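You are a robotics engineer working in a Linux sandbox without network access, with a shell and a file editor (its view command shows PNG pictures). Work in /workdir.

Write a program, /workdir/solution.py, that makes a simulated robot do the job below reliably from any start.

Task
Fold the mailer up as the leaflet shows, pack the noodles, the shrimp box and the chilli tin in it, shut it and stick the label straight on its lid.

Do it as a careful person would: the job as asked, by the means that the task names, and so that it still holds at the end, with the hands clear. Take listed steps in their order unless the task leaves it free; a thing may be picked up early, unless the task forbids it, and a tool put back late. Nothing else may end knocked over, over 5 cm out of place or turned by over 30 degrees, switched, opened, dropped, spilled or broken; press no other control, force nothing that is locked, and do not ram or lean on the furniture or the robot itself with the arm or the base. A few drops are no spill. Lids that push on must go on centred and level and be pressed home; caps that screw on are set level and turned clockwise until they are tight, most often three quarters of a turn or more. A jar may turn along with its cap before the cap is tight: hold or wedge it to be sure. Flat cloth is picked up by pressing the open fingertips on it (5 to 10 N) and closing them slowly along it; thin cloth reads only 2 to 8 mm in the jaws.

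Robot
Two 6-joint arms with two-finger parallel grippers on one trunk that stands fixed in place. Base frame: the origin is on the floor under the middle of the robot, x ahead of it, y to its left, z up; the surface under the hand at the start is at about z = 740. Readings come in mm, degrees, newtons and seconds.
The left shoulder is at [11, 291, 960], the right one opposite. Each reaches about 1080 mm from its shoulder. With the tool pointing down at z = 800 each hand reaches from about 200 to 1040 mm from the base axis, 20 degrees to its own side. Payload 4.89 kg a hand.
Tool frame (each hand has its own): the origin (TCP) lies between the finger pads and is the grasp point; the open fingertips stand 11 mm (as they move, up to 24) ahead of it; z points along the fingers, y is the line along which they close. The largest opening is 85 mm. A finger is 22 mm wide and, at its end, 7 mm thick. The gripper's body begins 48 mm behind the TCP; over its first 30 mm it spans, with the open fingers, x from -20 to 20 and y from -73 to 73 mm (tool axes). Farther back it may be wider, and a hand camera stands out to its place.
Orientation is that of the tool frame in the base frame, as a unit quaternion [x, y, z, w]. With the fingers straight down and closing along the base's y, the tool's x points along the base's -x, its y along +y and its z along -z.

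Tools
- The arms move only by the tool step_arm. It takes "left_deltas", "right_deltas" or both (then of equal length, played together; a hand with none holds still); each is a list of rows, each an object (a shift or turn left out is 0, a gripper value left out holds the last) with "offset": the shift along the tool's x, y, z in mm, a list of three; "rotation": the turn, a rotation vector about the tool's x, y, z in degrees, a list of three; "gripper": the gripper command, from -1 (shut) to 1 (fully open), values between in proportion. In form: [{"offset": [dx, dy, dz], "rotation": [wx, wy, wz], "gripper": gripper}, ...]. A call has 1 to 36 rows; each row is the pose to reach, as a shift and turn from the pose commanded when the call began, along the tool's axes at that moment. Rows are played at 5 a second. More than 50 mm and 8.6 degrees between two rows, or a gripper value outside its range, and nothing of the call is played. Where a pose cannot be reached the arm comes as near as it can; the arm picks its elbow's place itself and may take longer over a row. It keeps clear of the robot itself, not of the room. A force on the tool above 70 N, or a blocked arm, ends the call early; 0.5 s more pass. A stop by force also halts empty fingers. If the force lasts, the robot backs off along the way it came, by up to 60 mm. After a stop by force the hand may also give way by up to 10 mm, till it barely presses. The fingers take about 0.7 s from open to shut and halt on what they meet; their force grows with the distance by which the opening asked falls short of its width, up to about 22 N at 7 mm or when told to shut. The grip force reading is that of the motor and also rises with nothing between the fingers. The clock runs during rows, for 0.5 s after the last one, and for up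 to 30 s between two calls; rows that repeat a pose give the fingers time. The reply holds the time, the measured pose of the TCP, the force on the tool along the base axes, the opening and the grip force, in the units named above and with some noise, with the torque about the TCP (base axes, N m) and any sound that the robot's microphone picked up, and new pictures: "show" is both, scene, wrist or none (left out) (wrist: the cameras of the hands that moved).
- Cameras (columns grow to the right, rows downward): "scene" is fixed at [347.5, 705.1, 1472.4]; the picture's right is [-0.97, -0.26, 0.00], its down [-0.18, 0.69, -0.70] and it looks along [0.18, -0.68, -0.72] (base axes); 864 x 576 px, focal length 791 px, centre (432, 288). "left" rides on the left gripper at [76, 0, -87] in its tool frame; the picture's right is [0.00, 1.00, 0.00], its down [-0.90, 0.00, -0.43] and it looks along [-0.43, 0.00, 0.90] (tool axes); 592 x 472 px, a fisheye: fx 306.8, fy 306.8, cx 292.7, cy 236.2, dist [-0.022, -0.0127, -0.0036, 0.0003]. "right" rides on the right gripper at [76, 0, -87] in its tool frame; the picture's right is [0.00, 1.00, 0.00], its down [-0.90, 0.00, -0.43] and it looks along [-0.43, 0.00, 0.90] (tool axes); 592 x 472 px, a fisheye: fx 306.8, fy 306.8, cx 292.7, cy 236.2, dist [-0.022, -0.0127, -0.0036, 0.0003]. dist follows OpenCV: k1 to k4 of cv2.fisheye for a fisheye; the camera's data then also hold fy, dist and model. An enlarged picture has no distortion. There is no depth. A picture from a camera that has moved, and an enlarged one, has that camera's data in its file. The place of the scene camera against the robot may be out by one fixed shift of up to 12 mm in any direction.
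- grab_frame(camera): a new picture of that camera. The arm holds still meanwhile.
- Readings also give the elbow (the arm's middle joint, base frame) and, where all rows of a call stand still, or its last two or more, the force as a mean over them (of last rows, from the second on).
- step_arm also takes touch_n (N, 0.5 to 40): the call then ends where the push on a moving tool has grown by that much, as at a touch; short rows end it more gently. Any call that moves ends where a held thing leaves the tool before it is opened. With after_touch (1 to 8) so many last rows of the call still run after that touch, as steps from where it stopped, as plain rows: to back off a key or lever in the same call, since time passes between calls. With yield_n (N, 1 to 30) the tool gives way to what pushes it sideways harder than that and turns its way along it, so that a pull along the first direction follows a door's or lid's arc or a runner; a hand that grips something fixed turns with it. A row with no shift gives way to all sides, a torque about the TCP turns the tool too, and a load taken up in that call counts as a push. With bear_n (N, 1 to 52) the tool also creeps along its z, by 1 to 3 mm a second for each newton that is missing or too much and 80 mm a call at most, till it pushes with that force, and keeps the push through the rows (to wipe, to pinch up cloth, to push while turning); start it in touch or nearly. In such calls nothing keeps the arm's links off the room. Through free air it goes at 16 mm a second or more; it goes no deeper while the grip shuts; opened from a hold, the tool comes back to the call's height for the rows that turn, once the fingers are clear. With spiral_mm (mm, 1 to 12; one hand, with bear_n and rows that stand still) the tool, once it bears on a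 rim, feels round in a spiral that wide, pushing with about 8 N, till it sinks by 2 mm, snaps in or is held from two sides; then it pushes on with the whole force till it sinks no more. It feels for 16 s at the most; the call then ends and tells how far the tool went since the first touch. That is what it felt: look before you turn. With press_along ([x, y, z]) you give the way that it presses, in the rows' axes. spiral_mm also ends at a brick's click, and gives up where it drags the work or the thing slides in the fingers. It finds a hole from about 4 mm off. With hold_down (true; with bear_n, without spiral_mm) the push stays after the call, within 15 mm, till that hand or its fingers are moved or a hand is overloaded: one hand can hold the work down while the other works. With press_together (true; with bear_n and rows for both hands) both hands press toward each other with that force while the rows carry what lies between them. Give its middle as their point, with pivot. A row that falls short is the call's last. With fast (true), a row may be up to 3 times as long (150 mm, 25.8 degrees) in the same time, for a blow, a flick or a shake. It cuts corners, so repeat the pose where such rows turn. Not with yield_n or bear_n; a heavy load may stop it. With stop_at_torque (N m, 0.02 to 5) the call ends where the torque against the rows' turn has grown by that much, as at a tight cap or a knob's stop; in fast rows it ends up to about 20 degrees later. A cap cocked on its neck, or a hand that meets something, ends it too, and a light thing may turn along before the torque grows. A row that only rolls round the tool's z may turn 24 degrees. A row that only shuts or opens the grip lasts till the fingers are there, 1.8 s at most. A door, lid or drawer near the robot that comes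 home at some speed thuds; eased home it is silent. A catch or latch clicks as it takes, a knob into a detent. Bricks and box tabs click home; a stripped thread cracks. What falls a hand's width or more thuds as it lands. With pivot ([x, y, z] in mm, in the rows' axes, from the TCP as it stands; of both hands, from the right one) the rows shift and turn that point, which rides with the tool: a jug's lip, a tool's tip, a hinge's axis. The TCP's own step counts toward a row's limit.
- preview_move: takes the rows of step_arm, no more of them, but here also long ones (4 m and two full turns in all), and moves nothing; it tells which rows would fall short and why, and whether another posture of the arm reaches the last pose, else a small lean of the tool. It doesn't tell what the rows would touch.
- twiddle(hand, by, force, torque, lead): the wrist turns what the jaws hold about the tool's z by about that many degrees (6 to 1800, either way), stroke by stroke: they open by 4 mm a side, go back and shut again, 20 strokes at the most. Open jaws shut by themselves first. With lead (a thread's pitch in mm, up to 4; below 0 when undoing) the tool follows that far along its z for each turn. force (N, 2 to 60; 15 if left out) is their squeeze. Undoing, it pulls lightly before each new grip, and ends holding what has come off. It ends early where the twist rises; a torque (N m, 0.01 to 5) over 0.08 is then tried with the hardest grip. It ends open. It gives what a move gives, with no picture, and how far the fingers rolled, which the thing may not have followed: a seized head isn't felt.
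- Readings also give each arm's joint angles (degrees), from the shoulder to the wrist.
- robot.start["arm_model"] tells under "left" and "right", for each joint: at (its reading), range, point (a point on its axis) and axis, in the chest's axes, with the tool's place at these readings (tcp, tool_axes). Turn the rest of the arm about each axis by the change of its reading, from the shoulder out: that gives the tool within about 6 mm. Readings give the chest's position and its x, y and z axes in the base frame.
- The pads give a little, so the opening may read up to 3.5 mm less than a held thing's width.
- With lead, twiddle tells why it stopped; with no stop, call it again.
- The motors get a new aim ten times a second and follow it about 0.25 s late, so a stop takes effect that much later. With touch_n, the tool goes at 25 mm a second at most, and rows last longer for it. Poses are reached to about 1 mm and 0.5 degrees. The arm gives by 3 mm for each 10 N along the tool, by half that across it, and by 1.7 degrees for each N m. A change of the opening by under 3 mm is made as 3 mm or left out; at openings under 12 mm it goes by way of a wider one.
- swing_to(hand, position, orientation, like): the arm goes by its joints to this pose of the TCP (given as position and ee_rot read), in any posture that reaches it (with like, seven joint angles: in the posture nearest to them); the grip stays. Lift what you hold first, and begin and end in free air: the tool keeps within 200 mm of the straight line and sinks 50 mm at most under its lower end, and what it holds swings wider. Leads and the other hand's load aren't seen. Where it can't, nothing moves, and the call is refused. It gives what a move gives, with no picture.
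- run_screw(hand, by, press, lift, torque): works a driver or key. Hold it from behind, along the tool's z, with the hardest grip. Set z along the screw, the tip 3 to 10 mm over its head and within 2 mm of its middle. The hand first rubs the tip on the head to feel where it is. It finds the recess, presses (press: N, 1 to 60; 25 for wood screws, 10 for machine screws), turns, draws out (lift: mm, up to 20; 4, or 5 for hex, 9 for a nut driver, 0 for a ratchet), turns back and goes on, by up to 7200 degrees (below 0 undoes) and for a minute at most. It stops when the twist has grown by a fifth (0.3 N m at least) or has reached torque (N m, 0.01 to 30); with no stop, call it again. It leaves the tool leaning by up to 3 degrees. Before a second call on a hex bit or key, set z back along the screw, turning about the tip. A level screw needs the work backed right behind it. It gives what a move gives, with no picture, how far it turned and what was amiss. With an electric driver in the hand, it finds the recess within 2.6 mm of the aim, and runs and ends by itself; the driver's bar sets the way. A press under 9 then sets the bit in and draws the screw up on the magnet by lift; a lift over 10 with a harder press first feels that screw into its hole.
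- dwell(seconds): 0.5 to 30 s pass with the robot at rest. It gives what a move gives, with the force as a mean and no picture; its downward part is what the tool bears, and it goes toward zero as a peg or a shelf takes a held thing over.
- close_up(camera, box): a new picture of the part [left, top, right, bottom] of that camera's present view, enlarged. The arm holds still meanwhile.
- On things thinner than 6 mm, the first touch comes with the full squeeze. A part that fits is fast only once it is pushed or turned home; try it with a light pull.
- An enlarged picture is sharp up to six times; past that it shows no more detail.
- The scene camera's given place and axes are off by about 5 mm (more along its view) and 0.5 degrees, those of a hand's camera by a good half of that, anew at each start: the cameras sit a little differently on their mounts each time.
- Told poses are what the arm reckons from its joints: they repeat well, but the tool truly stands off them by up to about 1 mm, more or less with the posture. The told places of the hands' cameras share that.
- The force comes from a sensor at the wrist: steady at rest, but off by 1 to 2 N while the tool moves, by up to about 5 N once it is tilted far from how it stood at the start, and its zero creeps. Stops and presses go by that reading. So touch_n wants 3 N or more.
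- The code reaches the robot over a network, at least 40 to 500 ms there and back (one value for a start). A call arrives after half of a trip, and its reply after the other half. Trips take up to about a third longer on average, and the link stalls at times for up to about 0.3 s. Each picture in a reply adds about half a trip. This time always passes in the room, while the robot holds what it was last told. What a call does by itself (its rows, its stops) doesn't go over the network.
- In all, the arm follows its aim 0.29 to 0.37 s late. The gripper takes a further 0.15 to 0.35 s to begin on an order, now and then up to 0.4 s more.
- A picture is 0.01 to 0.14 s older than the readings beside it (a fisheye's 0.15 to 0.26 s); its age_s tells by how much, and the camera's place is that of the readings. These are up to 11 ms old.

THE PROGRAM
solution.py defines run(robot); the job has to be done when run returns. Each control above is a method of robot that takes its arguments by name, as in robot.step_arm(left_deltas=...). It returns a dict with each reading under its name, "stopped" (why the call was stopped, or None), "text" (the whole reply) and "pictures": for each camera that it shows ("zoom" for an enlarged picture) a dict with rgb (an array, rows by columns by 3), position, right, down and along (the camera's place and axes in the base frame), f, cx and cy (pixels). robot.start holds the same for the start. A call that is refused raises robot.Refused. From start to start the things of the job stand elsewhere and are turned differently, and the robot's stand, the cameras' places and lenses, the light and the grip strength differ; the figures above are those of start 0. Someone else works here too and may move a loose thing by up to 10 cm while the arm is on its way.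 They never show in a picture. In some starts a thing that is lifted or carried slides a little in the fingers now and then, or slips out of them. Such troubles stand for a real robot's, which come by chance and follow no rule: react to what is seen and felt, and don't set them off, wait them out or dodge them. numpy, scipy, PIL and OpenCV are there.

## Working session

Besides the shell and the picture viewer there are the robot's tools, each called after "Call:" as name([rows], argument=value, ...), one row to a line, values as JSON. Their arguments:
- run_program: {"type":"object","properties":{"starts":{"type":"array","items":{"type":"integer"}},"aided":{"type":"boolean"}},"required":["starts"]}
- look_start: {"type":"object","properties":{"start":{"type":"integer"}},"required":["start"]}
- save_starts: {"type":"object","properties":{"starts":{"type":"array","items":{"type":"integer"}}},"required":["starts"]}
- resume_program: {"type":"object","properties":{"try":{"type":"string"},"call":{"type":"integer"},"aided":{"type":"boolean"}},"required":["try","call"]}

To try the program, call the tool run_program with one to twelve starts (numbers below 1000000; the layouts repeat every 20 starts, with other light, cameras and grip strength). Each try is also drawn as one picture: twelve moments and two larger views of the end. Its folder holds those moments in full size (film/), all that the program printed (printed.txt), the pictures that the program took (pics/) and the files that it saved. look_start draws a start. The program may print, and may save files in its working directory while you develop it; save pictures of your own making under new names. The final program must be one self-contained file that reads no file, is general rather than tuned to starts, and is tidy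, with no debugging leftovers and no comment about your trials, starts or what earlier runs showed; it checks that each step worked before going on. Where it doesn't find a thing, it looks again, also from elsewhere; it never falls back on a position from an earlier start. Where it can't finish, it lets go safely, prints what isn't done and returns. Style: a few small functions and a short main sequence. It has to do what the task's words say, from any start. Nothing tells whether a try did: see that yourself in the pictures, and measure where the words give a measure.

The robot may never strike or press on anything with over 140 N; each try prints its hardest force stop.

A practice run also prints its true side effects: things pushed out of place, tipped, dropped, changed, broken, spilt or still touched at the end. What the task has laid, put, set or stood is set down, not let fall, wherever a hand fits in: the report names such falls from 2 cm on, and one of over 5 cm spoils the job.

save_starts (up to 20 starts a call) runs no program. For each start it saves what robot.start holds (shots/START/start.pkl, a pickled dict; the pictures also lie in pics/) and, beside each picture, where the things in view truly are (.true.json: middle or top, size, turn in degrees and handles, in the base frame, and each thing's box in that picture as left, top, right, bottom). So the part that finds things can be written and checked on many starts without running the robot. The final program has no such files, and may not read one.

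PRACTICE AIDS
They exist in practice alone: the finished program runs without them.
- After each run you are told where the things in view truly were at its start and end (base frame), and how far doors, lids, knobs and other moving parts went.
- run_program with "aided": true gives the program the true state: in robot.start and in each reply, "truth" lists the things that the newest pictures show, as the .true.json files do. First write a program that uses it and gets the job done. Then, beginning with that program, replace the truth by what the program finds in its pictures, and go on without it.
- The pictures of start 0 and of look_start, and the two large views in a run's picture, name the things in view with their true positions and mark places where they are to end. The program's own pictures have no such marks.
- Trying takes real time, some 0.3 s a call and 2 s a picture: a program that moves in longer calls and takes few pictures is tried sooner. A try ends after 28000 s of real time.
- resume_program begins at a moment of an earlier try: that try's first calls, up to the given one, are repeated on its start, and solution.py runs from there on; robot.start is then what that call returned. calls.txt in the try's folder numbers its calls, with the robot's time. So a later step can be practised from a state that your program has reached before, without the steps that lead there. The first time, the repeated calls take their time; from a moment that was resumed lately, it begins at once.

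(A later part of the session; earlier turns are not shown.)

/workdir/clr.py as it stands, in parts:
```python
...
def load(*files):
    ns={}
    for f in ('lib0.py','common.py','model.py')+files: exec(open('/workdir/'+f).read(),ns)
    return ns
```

Call:
resume_program(try="031_start0", call=154, aided=true)

```text
start 0: the program ran to its end; ended at 323 s after 19 calls; force stops 0; side effects: kit box front is still touched; picture: runs/032_start0/film.png
truly, at the start (base frame, mm): mailer middle [443.0, -2.0, 741.0], turned -93.0 degrees; noodles middle [568.0, -365.0, 758.0], turned -83.0 degrees; mailer inside top [447.0, -2.0, 743.0], turned -93.0 degrees; shrimp box middle [480.0, -368.0, 758.0], turned -88.0 degrees; chilli tin middle [393.0, -381.0, 758.0], turned -85.0 degrees; label middle [519.0, 289.0, 815.0], turned -57.0 degrees; mailer left lid wing middle [644.0, 101.0, 741.0], turned to 0.0 degrees (shut 90.0, open 0.0); mailer lid middle [637.0, -14.0, 741.0], turned to -0.0 degrees (shut 90.0, open 0.0); mailer tuck flap middle [730.0, -19.0, 741.0], turned to -0.0 degrees (shut 90.0, open 0.0); mailer left back ear middle [547.0, 115.0, 741.0], turned to 0.0 degrees (shut 90.0, open 0.0); mailer back wall middle [541.0, -8.0, 741.0], turned to -0.0 degrees (shut 90.0, open 0.0); mailer right lid wing middle [630.0, -128.0, 741.0], turned to 0.0 degrees (shut 90.0, open 0.0); goods board middle [480.0, -373.0, 745.0], turned -85.0 degrees; mailer right back ear middle [532.0, -130.0, 741.0], turned to 0.0 degrees (shut 90.0, open 0.0); mailer left outer wall middle [451.0, 133.0, 741.0], turned to 0.0 degrees (shut 90.0, open 0.0); mailer left wall top middle [453.0, 172.0, 741.0], turned to 0.0 degrees (shut 90.0, open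 0.0)
truly, at the end (base frame, mm): mailer middle [409.0, -98.0, 742.0], turned -91.0 degrees; noodles middle [568.0, -365.0, 758.0], turned -83.0 degrees; mailer inside top [413.0, -98.0, 744.0], turned -91.0 degrees; shrimp box middle [480.0, -368.0, 758.0], turned -88.0 degrees; chilli tin middle [393.0, -381.0, 758.0], turned -85.0 degrees; label middle [519.0, 289.0, 815.0], turned -57.0 degrees; mailer left wall top middle [411.0, -3.0, 815.0], turned to 91.5 degrees (shut 90.0, open 0.0); mailer left lid wing middle [474.0, 14.0, 875.0], turned to 0.2 degrees (shut 90.0, open 0.0); mailer front wall middle [348.0, -97.0, 779.0], turned to 91.0 degrees (shut 90.0, open 0.0); mailer right wall top middle [407.0, -194.0, 815.0], turned to 91.5 degrees (shut 90.0, open 0.0); mailer left inner wall middle [411.0, -7.0, 779.0], turned to 87.9 degrees (shut 90.0, open 0.0); mailer right inner wall middle [407.0, -190.0, 779.0], turned to 88.0 degrees (shut 90.0, open 0.0); mailer left outer wall middle [411.0, 0.0, 779.0], turned to 89.6 degrees (shut 90.0, open 0.0); mailer right outer wall middle [407.0, -197.0, 779.0], turned to 89.6 degrees (shut 90.0, open 0.0); mailer left back ear middle [445.0, -4.0, 778.0], turned to 89.6 degrees (shut 90.0, open 0.0); mailer right back ear middle [441.0, -194.0, 777.0], turned to 89.6 degrees (shut 90.0, open 0.0)
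truly, parts that move: mailer left lid wing turns from 90 (shut) to 0 (open) degrees: 0 at the start, 0 to 0.2 on the way, 0.2 at the end; mailer lid turns from 90 (shut) to 0 (open) degrees: -0 at the start, -1.4 to 1.2 on the way, 0.7 at the end; mailer tuck flap turns from 90 (shut) to 0 (open) degrees: -0 at the start, -0 to 0.6 on the way, 0.6 at the end; mailer left back ear turns from 90 (shut) to 0 (open) degrees: 0 at the start, -41.6 to 168 on the way, 89.6 at the end; mailer back wall turns from 90 (shut) to 0 (open) degrees: -0 at the start, -0 to 152.4 on the way, 89.3 at the end; mailer right lid wing turns from 90 (shut) to 0 (open) degrees: 0 at the start, 0 to 1.3 on the way, 1.3 at the end; mailer right back ear turns from 90 (shut) to 0 (open) degrees: 0 at the start, -41.6 to 159.2 on the way, 89.6 at the end; mailer left outer wall turns from 90 (shut) to 0 (open) degrees: 0 at the start, 0 to 90.3 on the way, 89.6 at the end
loose L [21.1 92.3 20.3] [-3.5 -5.7  1.9] R [-59.2 -43.5  47.2] [1.3 6.2 3.5] LOwall=89.3 LWtop=94.9 Fwall=91.0 RWtop=91.5 RIwall=88.0 ROwall=89.6 Bwall=89.2
  stopped: stopped in row 2 (left hand): the held thing left the tool; the commanded pose is now the 
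24 L [20.7 95.4 23.3] [-0.3 -2.2  0.4] R [-58.8 -41.8  47.8] [-1.2  2.7  1. ] LOwall=89.2 LWtop=90.3 Fwall=90.9 RWtop=91.5 RIwall=88.0 ROwall=89.6 Bwall=89.2
28 L [21.4 99.9 27.8] [-2.3 -6.5 -1.6] R [-58.2 -40.2  49. ] [0.4 6.9 3.5] LOwall=89.2 LWtop=88.1 Fwall=90.9 RWtop=91.5 RIwall=88.0 ROwall=89.6 Bwall=89.2
32 L [ 21.5 102.3  31.7] [-2.  -6.7 -2.1] R [-58.2 -40.2  49.6] [0.3 6.7 4.6] LOwall=89.2 LWtop=84.3 Fwall=90.9 RWtop=91.5 RIwall=88.0 ROwall=89.6 Bwall=89.2
35 L [ 21.6 103.2  34.5] [-1.  -4.7 -2. ] R [-58.5 -40.5  49.7] [-0.7  6.   5. ] LOwall=89.2 LWtop=83.1 Fwall=90.9 RWtop=91.5 RIwall=88.0 ROwall=89.6 Bwall=89.2
shut L [23.9 98.4 33.3] [ 2.9  9.3 -0.1] R [-59.5 -45.1  48.6] [-3.7 -8.1  3. ] LOwall=90.0 LWtop=70.3 Fwall=91.0 RWtop=91.5 RIwall=88.0 ROwall=89.6 Bwall=89.2
9.6
press heard: click, click L [23.4 97.5 18.9] [-1.3 14.8 43.4] R [-59.8 -44.9  47.4] [-2.5 -6.7 -1.4] LOwall=90.3 LWtop=91.0 Fwall=91.0 RWtop=91.5 RIwall=88.0 ROwall=89.6 Bwall=89.2
up L [18.2 97.3 93.1] [-0.1  1.  -0.6] R [-58.8 -42.4  48.1] [-0.9 -0.1  0.4] LWtop=91.5 Fwall=91.0 RWtop=91.5 RIwall=88.0 LOwall=89.6 ROwall=89.6
```

```bash
cd /workdir; ls; cat mk.sh; cat lib0.py
```

```text
__pycache__
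clr.py
common.py
ears.py
exp.py
exp_sides.py
kin.py
lib0.py
mk.sh
model.py
pics
runs
shots
side.py
solution.py
start0
tmp
vis.py
#!/bin/bash
cat lib0.py "$@" > solution.py; python3 -m py_compile solution.py
import json
import numpy as np
import cv2
from scipy.spatial.transform import Rotation as Rot, Slerp
np.set_printoptions(precision=1, suppress=True, linewidth=200)

def unit(v):
    v = np.asarray(v, float)
    return v / np.linalg.norm(v)

def rot(axis, deg):
    return Rot.from_rotvec(unit(axis) * np.radians(deg)).as_matrix()

X, Y, Z = np.eye(3)

def pose(p, R):
    T = np.eye(4); T[:3, :3] = R; T[:3, 3] = p
    return T

def axes(z, x):
    z = unit(z); x = unit(np.asarray(x, float) - z * np.dot(x, z))
    return np.column_stack([x, np.cross(z, x), z])

def blend(A, B, s):
    w = Rot.from_matrix(A[:3, :3].T @ B[:3, :3]).as_rotvec()
    return pose(A[:3, 3] + s * (B[:3, 3] - A[:3, 3]), A[:3, :3] @ Rot.from_rotvec(w * s).as_matrix())

def gap(A, B):
    return np.linalg.norm(A[:3, 3] - B[:3, 3]), np.degrees(Rot.from_matrix(A[:3, :3].T @ B[:3, :3]).magnitude())

DOWN = np.diag([-1.0, 1.0, -1.0])

def split(h, T):
    "Lean (a rotation vector) and heading of a hand, the heading within the wrist's range."
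    w = np.cross(-Z, T[:3, 2]); n = np.linalg.norm(w)
    w = w / max(n, 1e-9) * np.arctan2(n, -T[2, 2])
    H = Rot.from_rotvec(-w).as_matrix() @ T[:3, :3] @ DOWN
    wrist = T[:3, 3] - 242 * T[:3, 2]; side = 1 if h == 'left' else -1
    d = wrist[:2] - [60, 420 * side]
    arm = np.arctan2(d[1], d[0]) + side * np.arcsin(min(1, 130 / np.linalg.norm(d)))
    return w, arm + (np.arctan2(H[1, 0], H[0, 0]) - arm + np.pi) % (2 * np.pi) - np.pi

def way(h, A, B, n=8):
    (w0, a0), (w1, a1) = split(h, A), split(h, B)
    return [pose(A[:3, 3] + s * (B[:3, 3] - A[:3, 3]), Rot.from_rotvec(w0 + s * (w1 - w0)).as_matrix() @ rot(Z, np.degrees(a0 + s * (a1 - a0))) @ DOWN) for s in np.arange(1, n + 1) / n]

class Bot:
    def fly(s, left=None, right=None, **kw):
        g = {h: T for h, T in (('left', left), ('right', right)) if T is not None}
        n = max(max(int(gap(s.cmd[h], T)[0] / 44) + 1, int((gap(s.cmd[h], T)[1] + 2 * max(0, np.degrees(abs(split(h, T)[1] - split(h, s.cmd[h])[1])) - 180)) / 7.5) + 1) for h, T in g.items())
        return s.move(**{h: way(h, s.cmd[h], T, n) for h, T in g.items()}, **kw)
    def __init__(s, robot):
        s.r = robot; s.truth = {}; s.cmd = {}; s.last = {}
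        s.note(robot.start)
        if 'left_position' not in s.last: s.note(robot.dwell(seconds=0.5))
        s.loose = set()
        for h in ('left', 'right'): s.loose.add(h); s.sync(h)
    def sync(s, h):
        T = s.at(h); f = s.force(h)
        if np.linalg.norm(f) < 3: s.loose.discard(h)
        else: T[:3, 3] -= 0.15 * f + 0.15 * T[:3, 2] * (T[:3, 2] @ f)
        s.cmd[h] = T
    def note(s, r):
        s.last.update(r)
        for t in r.get('truth', []) or []: s.truth[t['name']] = t
        return r
    def at(s, h):
        return pose(s.last[h + '_position'], Rot.from_quat(s.last[h + '_ee_rot']).as_matrix())
    def force(s, h): return np.array(s.last[h + '_contact_force'])
    def move(s, left=None, right=None, step=45, turn=8, grip=None, hold=0, **kw):
        paths = {h: (p if isinstance(p, list) else [p]) for h, p in (('left', left), ('right', right)) if p is not None}
        n = max(len(p) for p in paths.values())
        for h in paths: paths[h] = [s.cmd[h]] + paths[h] + [paths[h][-1]] * (n - len(paths[h]))
        rows = {h: [] for h in paths}
        for i in range(n):
            k = max(max(int(np.ceil(d / step - 1e-6)), int(np.ceil(a / turn - 1e-6)), 1) for d, a in (gap(p[i], p[i + 1]) for p in paths.values()))
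            for h, p in paths.items(): rows[h] += [blend(p[i], p[i + 1], (j + 1) / k) for j in range(k)]
        for h in rows: rows[h] += [rows[h][-1]] * hold
        total = len(next(iter(rows.values())))
        for a in range(0, total, 36):
            args = {}
            for h in rows:
                inv = np.linalg.inv(s.cmd[h]); out = []
                for T in rows[h][a:a + 36]:
                    D = inv @ T
                    row = {'offset': D[:3, 3].tolist(), 'rotation': np.degrees(Rot.from_matrix(D[:3, :3]).as_rotvec()).tolist()}
                    g = grip.get(h) if isinstance(grip, dict) else grip
                    if g is not None: row['gripper'] = float(np.clip(g / 42.5 - 1, -1, 1))
                    out.append(row)
                args[h + '_deltas'] = out
            r = s.note(s.r.step_arm(**args, **kw))
            for h in rows:
                s.cmd[h] = rows[h][a:a + 36][-1]
                if r['stopped'] or 'bear_n' in kw or 'yield_n' in kw or 'out of reach' in r['text']: s.loose.add(h)
                if h in s.loose: s.sync(h)
            if 'out of reach' in r['text']: raise RuntimeError([l for l in r['text'].split('\n') if 'out of reach' in l or 'angles' in l or 'position' in l])
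            if r['stopped']:
                print('  stopped:', r['stopped'][:90]) if 'as was asked' not in r['stopped'] else None; break
        return r
    def go(s, h, p, **kw): return s.move(**{h: p}, **kw)
    def swing(s, h, T):
        r = s.note(s.r.swing_to(hand=h, position=T[:3, 3].tolist(), orientation=Rot.from_matrix(T[:3, :3]).as_quat().tolist()))
        s.cmd[h] = T if gap(T, s.at(h))[0] < 3 else s.at(h)
        return r
    def look(s, cam): return s.note(s.r.grab_frame(camera=cam))['pictures'][cam]
    def zoom(s, cam, box): return s.note(s.r.close_up(camera=cam, box=box))['pictures']['zoom']
    def wait(s, t=0.5): return s.note(s.r.dwell(seconds=t))
    def angles(s, *keys):
        return {n[7:]: t['now'] for n, t in s.truth.items() if 'now' in t and (abs(t['now']) > 0.5 if not keys else any(k in n for k in keys))}
```

```bash
cd /workdir; cat common.py model.py ears.py side.py; echo ------; cat exp.py; echo -----; cat exp_sides.py
```

```text
def frame(c,yaw): return pose([c[0],c[1],740.0],rot(Z,yaw))
def tip(B,p,zdir,xdir,off=(0,0,24)):
    R=axes(zdir,xdir); return B@pose(np.asarray(p,float)-R@np.asarray(off,float),R)
def lean(dirn,deg):
    "finger direction with the wrist leaning toward dirn"
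    a=np.radians(deg); return -Z*np.cos(a)-unit(dirn)*np.sin(a)
def inb(B,b,h,off=(0,0,24)): return (np.linalg.inv(B)@b.at(h)@np.r_[off,1])[:3]
def fb(B,b,h): return B[:3,:3].T@b.force(h)
def tr(b):
    m=b.truth['mailer']; return m['centre'],m['yaw'],m['tilt'],b.angles()
def press(b,h,n,hold=8,**kw):
    R=b.cmd[h][:3,:3]
    return b.move(**{h:b.cmd[h]},hold=hold,bear_n=n,press_along=(R.T@-Z).tolist(),**kw)
def shift(T,d): return pose(T[:3,3]+np.asarray(d,float),T[:3,:3])
def arc(th,L,rho,lam):
    "leading vertex (out, up) from hinge for a finger leaning lam outward"
    t=np.radians(th); d=np.array([np.cos(t),np.sin(t)]); n=np.array([np.sin(t),-np.cos(t)])
    if th>=90-lam: return rho*d+1.5*n+[0,1.5]
    l=np.radians(lam); return L*d+1.5*n+[0,1.5]-(L-rho)*np.array([np.sin(l),np.cos(l)])
# name: (parent, hinge point, outward direction, outline in the flat blank)
def mirror(pts): return list(pts) + [(u, -v) for u, v in reversed(pts)]
PANELS = {
    'base': (None, (0, 0), (1, 0), mirror([(-61.3, 98.2), (61.3, 98.2)])),
    'front wall': ('base', (-61.3, 0), (-1, 0), mirror([(-61.3, 95), (-134.5, 95), (-134.5, 11), (-127, 8), (-124, 3)])),
    'back wall': ('base', (61.3, 0), (1, 0), mirror([(61.3, 95), (134.5, 95)])),
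    'lid': ('back wall', (134.5, 0), (1, 0), mirror([(134.5, 87), (254.5, 87)])),
    'tuck flap': ('lid', (254.5, 0), (1, 0), mirror([(254.5, 83), (300, 83), (312, 79), (319, 70), (321.5, 60)])),
}
EAR = [(65, 95), (64.5, 150), (67.5, 153), (117, 153), (130, 128), (132.5, 95)]
for side, s in (('left', 1), ('right', -1)):
    for name, parent, v, outline in (
            ('front ear', 'front wall', 95, [(-a, b) for a, b in EAR]),
            ('back ear', 'back wall', 95, EAR),
            ('lid wing', 'lid', 87, [(139, 87), (140.5, 100), (147, 115), (158, 127), (173, 140), (190, 152), (226, 152), (249, 87)]),
            ('outer wall', 'base', 98.2, [(-63, 98.2), (-63, 171.3), (63, 171.3), (63, 98.2)]),
            ('wall top', side + ' outer wall', 171.3, [(-59.5, 171.3), (-59.5, 178.3), (59.5, 178.3), (59.5, 171.3)]),
            ('inner wall', side + ' wall top', 178.3, [(-59, 178.3), (-55.5, 250), (55.5, 250), (59, 178.3)])):
        PANELS[side + ' ' + name] = (parent, (0, s * v), (0, s), [(a, s * b) for a, b in outline])

def placed(name, angles):
    "Carries a point of the flat blank (z = 0 in mid card) to the box frame."
    parent, at, out, _ = PANELS[name]
    if parent is None: return pose([0, 0, 1.5], np.eye(3))
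    R = rot(np.cross([*out, 0], Z), angles.get(name, 0)); p = np.array([*at, 0.0])
    return placed(parent, angles) @ pose(p - R @ p, R)

def apply(T, pts): return np.asarray(pts, float) @ T[:3, :3].T + T[:3, 3]

def against(name, angles, spot, R, edge=None, clear=0.0):
    """Pose in the box frame of a shut hand, turned as R, whose tip lies behind a panel at a spot.
    Where the fingers point away from the panel, they reach round the given point of its edge."""
    P = placed(name, angles); n = P[:3, 2]; f = R[:, 2]
    p = apply(P, [*spot, -1.5])
    if edge is not None and f @ n < 0:
        E = apply(P, [*edge, -1.5]); along = unit(np.cross(n, p - E))
        inward = unit(f - (f @ along) * along)
        p, n = E + np.linalg.norm(p - E) * inward, np.cross(inward, along)
    x, y, z = np.abs(n @ R)
    reach = max(11 * x + 6.5 * y, 7 * x + 12.5 * y - 7 * z)
    return pose(p - (reach + clear) * n - 24 * f, R)

def leaning(toward, deg, camera):
    return axes(lean(toward, deg), camera)

def true_box(b, cams=('scene',)):
    b.truth = {}
    for c in cams: b.look(c)
    m = b.truth['mailer']; yaw = m['yaw'] + 90; c = np.array(m['centre'][:2])
    A = [(0, 0)]; W = [c]
    for n, t in b.truth.items():
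        if n[7:] in PANELS and 'pivot' in t and (PANELS[n[7:]][0] == 'base' or n.endswith('top') and abs(b.truth.get(n.replace('wall top', 'outer wall'), {'now': 9})['now']) < 2):
            A.append(PANELS[n[7:]][1]); W.append(t['pivot'][:2])
    A = np.array(A, float); W = np.array(W)
    if len(A) > 2:
        a = (A - A.mean(0)) @ [1, 1j]; w = (W - W.mean(0)) @ [1, 1j]
        yaw = np.degrees(np.angle((w * a.conj()).sum())); c = W.mean(0) - rot(Z, yaw)[:2, :2] @ A.mean(0)
    print('box', c, round(yaw, 1), 'tilt', m['tilt'], b.angles())
    return frame(c, yaw)

def hold(b, h, B, spot, R, opening, force=20):
    off = (0, 0, np.interp(opening, [0, 20, 40, 60, 85], [24, 24, 23, 19, 11]))
    at = lambda w: B @ pose(np.array([*spot, w]) - R @ off, R)
    b.fly(**{h: at(110)}, grip=opening)
    b.go(h, at(20)); b.go(h, at(0), touch_n=4, step=3)
    press(b, h, force, hold_down=True)

def rise(b, h, d=100): b.go(h, shift(b.cmd[h], (0, 0, d)))

def reach_of(opening): return np.interp(opening, [0, 20, 40, 60, 85], [24, 24, 23, 19, 11])

def pinch_front(b, h, B, v, angle, tilt=0):
    "Takes the front wall from above."
    s = 1 if h == 'left' else -1
    P = placed('front wall', {'front wall': angle}); down = P[:3, 0]
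    R = axes(rot(P[:3, 2], s * tilt) @ down, s * Y)
    G = B @ pose(apply(P, [-134.5 + 32, v, 0]) - 24 * R[:, 2], R)
    b.fly(**{h: shift(G, -70 * G[:3, 2])}, grip=36)
    b.go(h, G, step=25)
    b.go(h, G, grip=0, hold=3)
    print('pinch', b.last[h + '_grip_width'], b.force(h))
    return G

def let_go(b, h, opening=30, d=70):
    b.go(h, b.cmd[h], grip=opening, hold=2)
    b.go(h, shift(b.cmd[h], -d * b.cmd[h][:3, 2]))

def turned(B, at, axis, deg):
    R = rot(axis, deg); p = np.array(at, float)
    return B @ pose(p - R @ p, R) @ np.linalg.inv(B)

def mix(R0, R1, s): return blend(pose([0, 0, 0], R0), pose([0, 0, 0], R1), np.clip(s, 0, 1))[:3, :3]
def tilted(du, dv, camera=-X):
    "A hand whose wrist leans by these angles toward u and v."
    return axes([-np.tan(np.radians(du)), -np.tan(np.radians(dv)), -1], camera)

def side_name(s): return 'left' if s > 0 else 'right'

def ear_pose(s, e, walls, t, clear=0.0):
    name = f"{side_name(s)} {'back' if e > 0 else 'front'} ear"
    if e > 0: R = tilted(np.interp(t, [0, 20, 70, 150], [12, 8, -20, -20]), s * np.interp(t, [0, 55, 100, 130], [52, 52, 20, 8]))
    else: R = tilted(np.interp(t, [0, 90, 160], [-14, 0, 12]), s * np.interp(t, [0, 90, 130], [15, 15, 5]))
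    h = 26; walls = {**walls, 'back wall': walls['back wall'] - np.interp(t, [90, 160], [0, 6])}
    return name, against(name, {**walls, name: t}, (e * (61.3 + h), s * (95 + 42)), R, clear=clear)

def front_grip(h, v, angle, tilt=25):
    s = 1 if h == 'left' else -1
    P = placed('front wall', {'front wall': angle})
    R = axes(rot(P[:3, 2], -s * tilt) @ P[:3, 0], s * Y)
    return pose(apply(P, [-134.5 + 27, v, 0]) - 24 * R[:, 2], R)

def pinch(b, h, G, opening=36):
    b.fly(**{h: shift(G, -70 * G[:3, 2])}, grip=opening)
    b.go(h, G, step=25)
    b.go(h, G, grip=0, hold=3)
    print('pinch', b.last[h + '_grip_width'], b.force(h))

def fold_ear(b, B, s, e, walls, a0, top=168):
    h = side_name(s); at = lambda t, c=0: B @ ear_pose(s, e, walls, t, c)[1]
    S = at(min(a0, 0), 8)
    b.fly(**{h: shift(S, -90 * S[:3, 2] + 30 * Z)}, grip=0)
    b.go(h, [shift(S, -60 * S[:3, 2]), S], step=30)
    b.go(h, [at(t) for t in np.linspace(min(a0, 0), top, 19)], hold=2)
    b.go(h, [at(t, (top - t) / 10) for t in np.arange(top - 15, 104, -15)])
    rise(b, h, 90)

def high(T, z): return pose([T[0, 3], T[1, 3], max(z, T[2, 3])], T[:3, :3])

def over(b, h, T, z=1070, **kw):
    b.go(h, high(b.cmd[h], z)); b.fly(**{h: high(T, z)}, **kw); b.go(h, T)
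def side_angles(s, a, phi):
    n = side_name(s)
    return {n + ' outer wall': a, n + ' wall top': phi / 2, n + ' inner wall': phi / 2}

def tipped(deg): return turned(np.eye(4), (61.3, 0, 0), Y, deg)

def side_pose(s, a, tilt=0, clear=0.0):
    "The shut hand under the side panel while the box is tipped back by tilt."
    T = tipped(tilt); R = tilted(0, s * np.interp(a, [60, 90], [42, 30]))
    u = np.interp(a, [15, 80], [-36, -10]); w = np.interp(a, [0, 60], [220, 226])
    return T @ against(side_name(s) + ' inner wall', side_angles(s, a, 0), (u, s * w), T[:3, :3].T @ R, (u, s * 251), clear)

def roll_pose(s, a, phi, clear=0.0):
    "The open hand, its inner finger behind the inner wall."
    R = tilted(np.interp(phi, [30, 135], [0, -30]), s * np.interp(a + phi, [40, 90, 150], [25, 20, 0]))
    P = placed(side_name(s) + ' inner wall', side_angles(s, a, phi)); n = P[:3, 2]
    p = apply(P, [np.interp(phi, [30, 135], [-5, 5]), s * (178.3 + 52), -1.5 - clear])
    corners = np.array([[x, -s * y, 11] for x in (-11, 11) for y in (42.5, 49.5)]) @ R.T
    return pose(p - corners[np.argmax(corners @ n)] * [0, 1, 1] - 11 * R[0, 2] * X, R)

def nudge_lid(b, B, s):
    h = side_name(s); R = tilted(10, s * 50)
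    at = lambda t, v=138: B @ against(h + ' lid wing', {'back wall': t}, (205, s * v), R)
    under = lambda *a: B @ side_pose(s, *a)
    out = shift(under(28, 0, 12), -75 * under(28)[:3, 2])
    b.go(h, [under(a) for a in (90, 75, 60, 45)] + [under(28, 0, 12), out, at(58, 250), at(58)])
    b.go(h, [at(t) for t in np.linspace(66, 93, 6)] + [at(85), at(77), at(77, 250), out, under(28, 0, 12)])
    b.go(h, [under(a) for a in np.linspace(35, 80, 7)])

def raise_side(b, B, s, grip):
    h, g = side_name(s), side_name(-s)
    at = lambda *a: B @ side_pose(s, *a)
    S = at(0, 30, 5); A = shift(S, -45 * S[:3, 2])
    b.fly(**{h: shift(A, 60 * Z)}, grip=0)
    b.go(g, [B @ tipped(t) @ grip for t in range(0, 31, 5)])
    b.go(h, [A, S], step=25)
    k = np.linspace(0, 1, 9)[1:]
    b.move(**{g: [shift(B @ tipped(30 * (1 - x)) @ grip, -x * Z) for x in k], h: [at(21 * x, 30 * (1 - x)) for x in k]})
    b.go(h, [at(a) for a in np.linspace(21, 80, 10)])

def roll_side(b, B, s):
    h, g = side_name(s), side_name(-s)
    at = lambda *a: B @ roll_pose(s, *a)
    b.go(h, at(90, 45), step=15); b.go(h, at(90, 45), grip=85, hold=1); show(b, B, 'opened')
    R = tilted(-30, 0); C = B @ pose(np.array([22, s * 94.7, 28]) - 24 * R[:, 2], R)
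    b.go(h, [at(90, p) for p in range(60, 136, 15)] + [C]); show(b, B, 'rolled')
    b.go(g, shift(B @ front_grip(g, -s * 45, 92, 30), -Z))
    for i in range(3):
        b.go(h, C, grip=22, hold=2); show(b, B, 'loose')
        press(b, h, 18, hold=6); show(b, B, 'bear')
        r = b.go(h, b.cmd[h], grip=0, hold=2); show(b, B, 'shut')
        if 'click' in r['text']: break
        r = press(b, h, 45, hold=10); show(b, B, 'press')
        if 'click' in r['text']: break
    else: raise RuntimeError('no click')
    b.go(h, shift(b.at(h), Z), grip=40, hold=2); rise(b, h, 80); show(b, B, 'up')

def show(b, B, t, cams=('scene',)):
    snd = [l for l in b.last['text'].split('\n') if 'heard' in l]; b.truth = {}
    for c in cams: b.look(c)
    sh = lambda k: ''.join(w[0] for w in k.split()[:-1]).upper() + k.split()[-1]
    print(t, *snd, 'L', inb(B, b, 'left'), fb(B, b, 'left'), 'R', inb(B, b, 'right'), fb(B, b, 'right'), ' '.join(f'{sh(k)}={v}' for k, v in b.angles().items() if 'wall' in k and abs(v) > 5))
------
def run(robot):
    b=Bot(robot); s=1; h,g='left','right'
    B=frame((407.3,-103.9),-1.8)
    R = tilted(-30, 0); C = lambda z,w=94.7: B @ pose(np.array([22, s * w, z]) - 24 * R[:, 2], R)
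    b.go(g, shift(B @ front_grip(g, -s * 45, 92, 30), -2*Z))
    b.go(h,C(20)); b.go(h,C(20),grip=26,hold=1); show(b,B,'loose')
    for z,w in ((24,99),(28,102),(32,105),(35,105)):
        b.go(h,C(z,w),hold=1); show(b,B,z)
    b.go(h,C(35,95),grip=0,hold=3); show(b,B,'shut'); print(b.last['left_grip_width'])
    r = press(b, h, 45, hold=10); show(b, B, 'press')
    b.go(h, shift(b.at(h), Z), grip=40, hold=2); rise(b, h, 80); show(b, B, 'up')
-----
def run(robot):
    b=Bot(robot)
    B=frame((410.2,-4),-2.0); R1=leaning(X+Y,35,-Y)
    def P(t,R,spot,c=0): return B@against('tuck flap',{'back wall':t},spot,R,(spot[0],83),c)
    for t in (152,157,162):
        b.move(left=P(t,R1,(117,-10)),hold=3,step=4); show(b,B,t)
    b.move(left=[P(t,mix(R1,leaning(X+Y*.5,55,-Y),(150-t)/40),(117,-10)) for t in range(150,79,-5)])
    b.move(left=shift(b.cmd['left'],B[:3,:3]@[60,40,80])); rise(b,'right',120)
    B=true_box(b,('left','right','scene')); A={'front wall':81.7,**b.angles()}
    G=B@front_grip('left',45,A['front wall'],30); over(b,'left',shift(G,-70*G[:3,2])); pinch(b,'left',G)
    W={'front wall':88,'back wall':85}
    for s in (-1,1):
        h,g=side_name(s),side_name(-s)
        grip=front_grip(g,-45*s,W['front wall'],30)
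        if s>0:
            pinch(b,g,B@front_grip(g,-45*s,91,30)); let_go(b,h)
            B=shift(B,(0,-100,0))
        b.go(g,shift(B@grip,-Z),step=20)
        fold_ear(b,B,s,1,W,-6); fold_ear(b,B,s,-1,W,-20)
        raise_side(b,B,s,grip)
        if s<0: nudge_lid(b,B,s)
        show(b,B,'raised')
        roll_side(b,B,s)
        W={'front wall':89,'back wall':91}
    let_go(b,'right'); true_box(b,('left','right','scene'))
```

```bash
cd /workdir; tail -5 runs/032_start0/calls.txt | cut -c1-220; ls runs/032_start0/film runs/032_start0/pics | tail -30; cat clr.py; cat vis.py
```

```text
169 318.9 s step_arm
170 319.2 s grab_frame
171 320.8 s step_arm
172 322.1 s step_arm
173 322.4 s grab_frame
00_124s.png
01_140s.png
02_161s.png
03_189s.png
04_211s.png
05_237s.png
06_264s.png
07_297s.png
08_308s.png
09_313s.png
10_319s.png
11_323s.png

runs/032_start0/pics:
193_scene.json
193_scene.png
195_scene.json
195_scene.png
197_scene.json
197_scene.png
199_scene.json
199_scene.png
201_scene.json
201_scene.png
203_scene.json
203_scene.png
205_scene.json
205_scene.png
208_scene.json
208_scene.png
"offline clearance: gripper point cloud against panels"
import numpy as np
def boxpts(x,y,z,d=5):
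    g=[np.linspace(a,b,max(2,int(abs(b-a)/d)+2)) for a,b in (x,y,z)]
    P=np.stack(np.meshgrid(*g,indexing='ij'),-1); m=np.zeros(P.shape[:3],bool); m[[0,-1]]=m[:,[0,-1]]=m[:,:,[0,-1]]=True
    return P[m]
def hand(g=0):
    tz=np.interp(g,[0,20,40,60,85],[24,24,23,19,11]); parts={}
    two=lambda P:np.vstack([P,P*[1,-1,1]])
    parts['tip']=two(np.vstack([boxpts((-11,11),(g/2,g/2+6.5),(tz-37,tz),3),boxpts((-7,7),(g/2+6.5,g/2+12.5),(tz-37,tz-6),3)]))
    L=[]
    for z in np.arange(tz-37,-100,-4):
        yo=np.interp(-z,[37-tz,46-tz,62,80,100],[g/2+14,g/2+28,62+g*.13,58,38]); yi=np.interp(-z,[37-tz,48],[g/2,0]); xw=np.interp(-z,[37-tz,46-tz,78,100],[11,20,20,37])
        L.append(boxpts((-xw,xw),(yi,yo),(z,z+.1)))
    parts['link']=two(np.vstack(L))
    a=np.linspace(0,2*np.pi,36)
    parts['body']=np.vstack([np.c_[r*np.cos(a),r*np.sin(a),np.full(36,z)] for z in range(-100,-300,-8) for r in [38 if z>-170 else 58]])
    parts['cam']=np.vstack([boxpts((62,98),(-21,21),(-116,-82)),boxpts((30,70),(-12,12),(-140,-110))])
    parts['box']=boxpts((-56,-32),(-20,20),(-122,-82))
    return parts
def seg(P,poly):
    A=np.array(poly,float); B=np.roll(A,-1,0); d=B-A
    t=np.clip(((P[:,None]-A)*d).sum(-1)/(d*d).sum(-1),0,1)
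    D=np.linalg.norm(P[:,None]-A-t[...,None]*d,axis=-1).min(1)
    inside=(((A[:,1]>P[:,None,1])!=(B[:,1]>P[:,None,1]))&(P[:,None,0]<d[:,0]*(P[:,None,1]-A[:,1])/(d[:,1]+1e-12)+A[:,0])).sum(1)%2==1
    return np.where(inside,0,D)
def check(ns,T,angles,g=0,lim=8,skip=(),other=None):
    out=[]
    for pn,P in hand(g).items():
        W=ns['apply'](T,P)
        if W[:,2].min()<lim+3 : out.append((pn,'floor',round(W[:,2].min(),0)))
        for n in ns['PANELS']:
            if n=='base' or (pn=='tip' and n in skip): continue
            Q=ns['apply'](np.linalg.inv(ns['placed'](n,angles)),W); Q=Q[np.abs(Q[:,2])<lim+2]
            if len(Q):
                d=np.hypot(seg(Q[:,:2],ns['PANELS'][n][3]),Q[:,2]).min()-1.5
                if d<lim: out.append((pn,n,round(d,0)))
        if other is not None:
            from scipy.spatial import cKDTree
            d=cKDTree(ns['apply'](other[0],np.vstack(list(hand(other[1]).values())))).query(W)[0].min()
            if d<30: out.append((pn,'OTHER',round(d,0)))
    return ' '.join(f'{a}/{b}:{int(c)}' for a,b,c in out)
def load(*files):
    ns={}
    for f in ('lib0.py','common.py','model.py')+files: exec(open('/workdir/'+f).read(),ns)
    return ns
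import numpy as np, cv2, json
def load(path):
    p=json.load(open(path.replace('.png','.json')))
    p={k:(np.array(v) if isinstance(v,list) else v) for k,v in p.items()}
    p['rgb']=cv2.imread(path)[:,:,::-1].copy()
    return p
def project(p,X):
    X=np.asarray(X,float); d=X-p['position']
    x,y,z=d@p['right'],d@p['down'],d@p['along']
    if p.get('model')=='fisheye':
        r=np.hypot(x,y)+1e-9; th=np.arctan2(r,z); k=p['dist']
        td=th*(1+k[0]*th**2+k[1]*th**4+k[2]*th**6+k[3]*th**8)
        return np.stack([p['cx']+p['f']*td*x/r,p['cy']+p['fy']*td*y/r],-1)
    z=np.where(z>1,z,1e-3)
    return np.stack([p['cx']+p['f']*x/z,p['cy']+p['f']*y/z],-1)
def ortho(p,c,yaw,us,vs,z,res):
    u=np.arange(us[1],us[0],-res); v=np.arange(vs[1],vs[0],-res)
    U,V=np.meshgrid(u,v,indexing='ij'); a=np.radians(yaw)
    X=np.stack([c[0]+U*np.cos(a)-V*np.sin(a),c[1]+U*np.sin(a)+V*np.cos(a),np.full(U.shape,z)],-1)
    m=project(p,X).astype(np.float32)
    return cv2.remap(p['rgb'],m[...,0],m[...,1],cv2.INTER_CUBIC)
def grid(im,us,vs,res,step=20):
    im=im.copy()
    for u in range(int(np.ceil(us[0]/step))*step,int(us[1]),step):
        y=int(round((us[1]-u)/res)); ov=im.copy(); cv2.line(ov,(0,y),(im.shape[1],y),(255,255,255),1); im=cv2.addWeighted(ov,.25,im,.75,0); cv2.putText(im,str(u),(0,y),0,.4,(0,0,255),1)
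    for v in range(int(np.ceil(vs[0]/step))*step,int(vs[1]),step):
        x=int(round((vs[1]-v)/res)); ov=im.copy(); cv2.line(ov,(x,0),(x,im.shape[0]),(255,255,255),1); im=cv2.addWeighted(ov,.25,im,.75,0); cv2.putText(im,str(v),(x,12),0,.4,(0,0,255),1)
    return im
```

View /workdir/runs/032_start0/film.png

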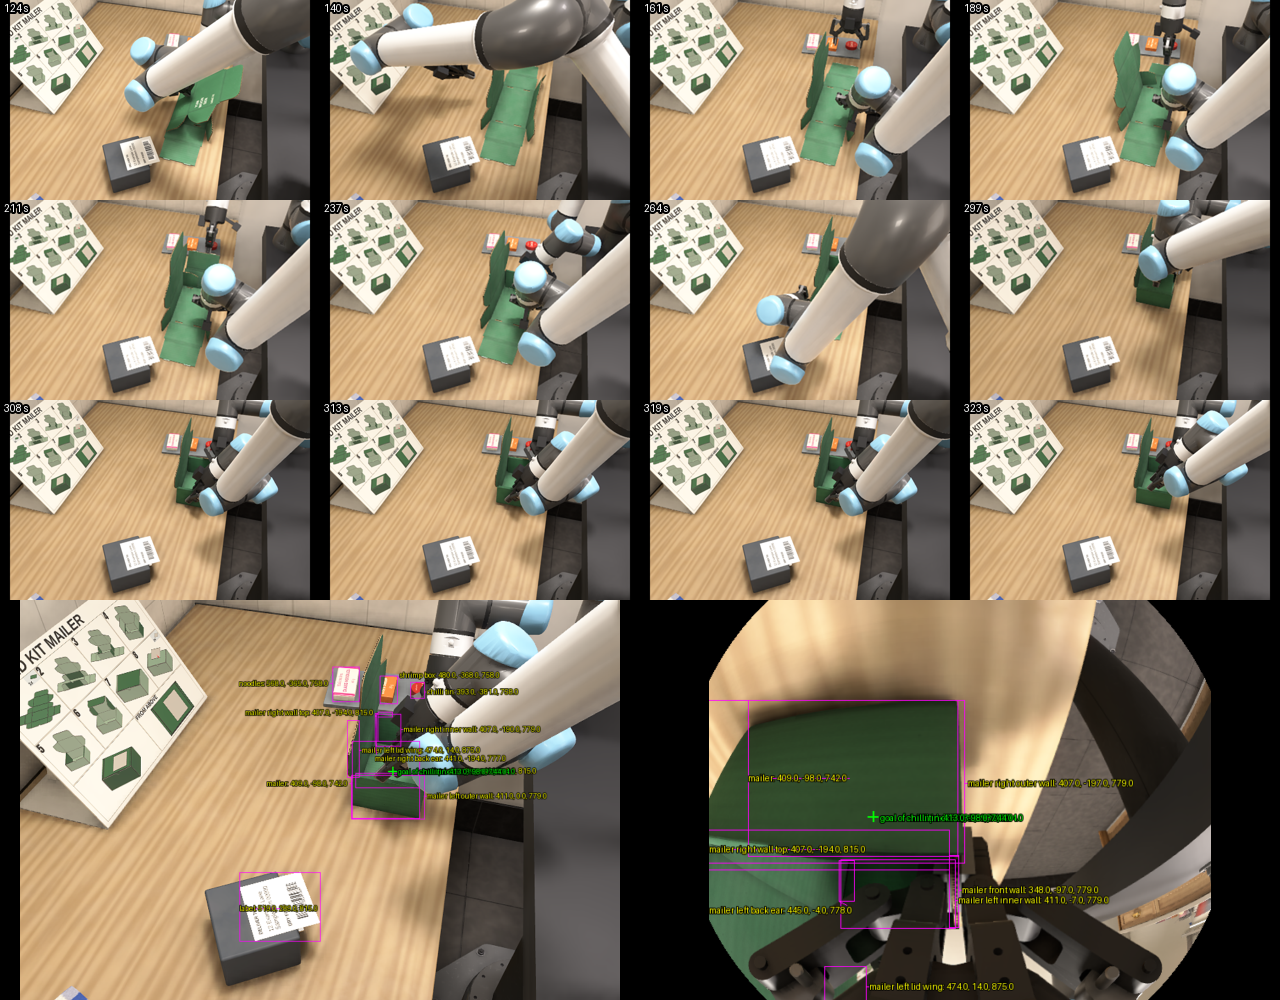

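View /workdir/start0/pics/000_scene.png

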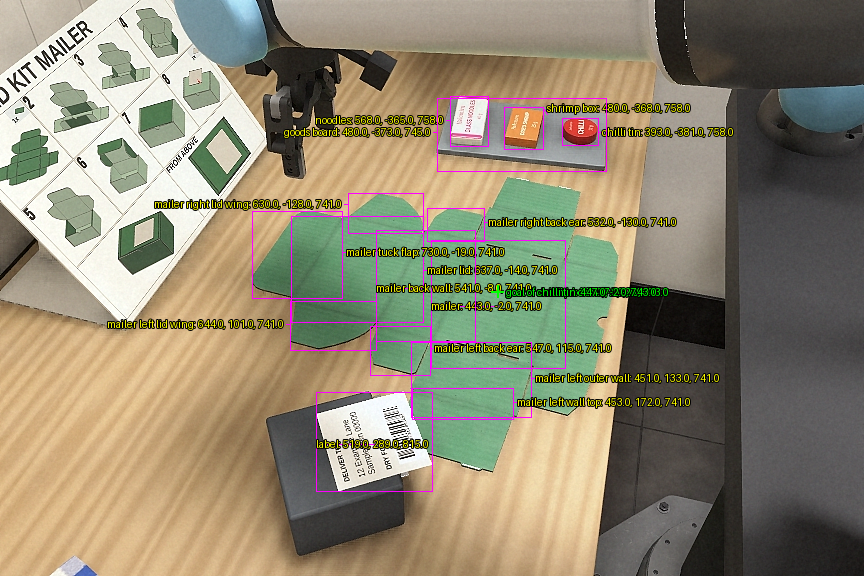

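```bash
cd /workdir; python3 - <<'E'
import json,glob
for f in sorted(glob.glob('shots/0/pics/*scene.true.json')):
    d=json.load(open(f))
    for t in d if isinstance(d,list) else d['things']:
        if not t['name'].startswith('mailer ') or 'flap' in t['name']: print(t)
E
ls tmp | tail -40
```

```text
{'name': 'mailer', 'centre': [443.0, -2.0, 741.0], 'size': [196.0, 123.0, 3.0], 'yaw': -93.0, 'tilt': 0, 'foot_top_z': [740.0, 743.0], 'box': [431, 240, 565, 368]}
{'name': 'noodles', 'centre': [568.0, -365.0, 758.0], 'size': [120.0, 50.0, 17.0], 'yaw': -83.0, 'tilt': 0, 'foot_top_z': [750.0, 767.0], 'box': [450, 96, 488, 146]}
{'name': 'shrimp box', 'centre': [480.0, -368.0, 758.0], 'size': [85.0, 50.0, 16.0], 'yaw': -88.0, 'tilt': 0, 'foot_top_z': [750.0, 766.0], 'box': [504, 107, 543, 149]}
{'name': 'chilli tin', 'centre': [393.0, -381.0, 758.0], 'size': [54.0, 54.0, 16.0], 'yaw': -85.0, 'tilt': 0, 'foot_top_z': [750.0, 766.0], 'box': [562, 118, 598, 145]}
{'name': 'label', 'centre': [519.0, 289.0, 815.0], 'size': [92.0, 92.0, 0.0], 'yaw': -57.0, 'tilt': 0, 'foot_top_z': [814.0, 816.0], 'box': [316, 392, 432, 491]}
{'name': 'mailer tuck flap', 'centre': [730.0, -19.0, 741.0], 'handles': [[755.0, -21.0, 741.0]], 'moves': 'turns', 'axis': [-0.06, -1.0, 0.0], 'pivot': [697.0, -17.0, 741.0], 'now': -0.0, 'shut_open': [90.0, 0.0], 'box': [252, 211, 342, 298]}
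{'name': 'goods board', 'centre': [480.0, -373.0, 745.0], 'size': [150.0, 260.0, 10.0], 'yaw': -85.0, 'tilt': 0, 'foot_top_z': [740.0, 750.0], 'box': [437, 98, 606, 171]}
a.png
b.png
c.png
lay.png
sc0.png
sc1.png
```

```bash
cd /workdir; ls shots/0/pics; python3 - <<'E'
import json,glob
for f in sorted(glob.glob('shots/0/pics/*.true.json')):
    d=json.load(open(f)); print(f)
    for t in d:
        if 'goal' in str(t) or 'lid' in t['name'] or 'inside' in t['name']: print(t)
E
grep -i -n "goal\|inside" runs/032_start0/*.txt | head; ls runs/032_start0; ls runs/001* runs/002*/pics
```

```text
000_left.json
000_left.png
000_left.true.json
000_right.json
000_right.png
000_right.true.json
000_scene.json
000_scene.png
000_scene.true.json
shots/0/pics/000_left.true.json
calls.txt
film
film.png
pics
printed.txt
solution.py
runs/002_start0/pics:
000_left.json
000_left.png
000_right.json
000_right.png
000_scene.json
000_scene.png
003_right.json
003_right.png
004_zoom.json
004_zoom.png
005_zoom.json
005_zoom.png
006_zoom.json
006_zoom.png
008_zoom.json
008_zoom.png
009_zoom.json
009_zoom.png
010_scene.json
010_scene.pngTraceback (most recent call last):
  File "<stdin>", line 5, in <module>
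TypeError: string indices must be integers, not 'str'
ls: cannot access 'runs/001*': No such file or directory
```

```bash
cd /workdir; python3 - <<'E'
import json,glob
for f in sorted(glob.glob('shots/0/pics/*.true.json')):
    d=json.load(open(f)); print(f, d.keys())
    for k in d:
        if k!='things': print(k,d[k])
E
```

```text
shots/0/pics/000_left.true.json dict_keys(['time_s', 'things'])
time_s 0.0
shots/0/pics/000_right.true.json dict_keys(['time_s', 'things'])
time_s 0.0
shots/0/pics/000_scene.true.json dict_keys(['time_s', 'things'])
time_s 0.0
```

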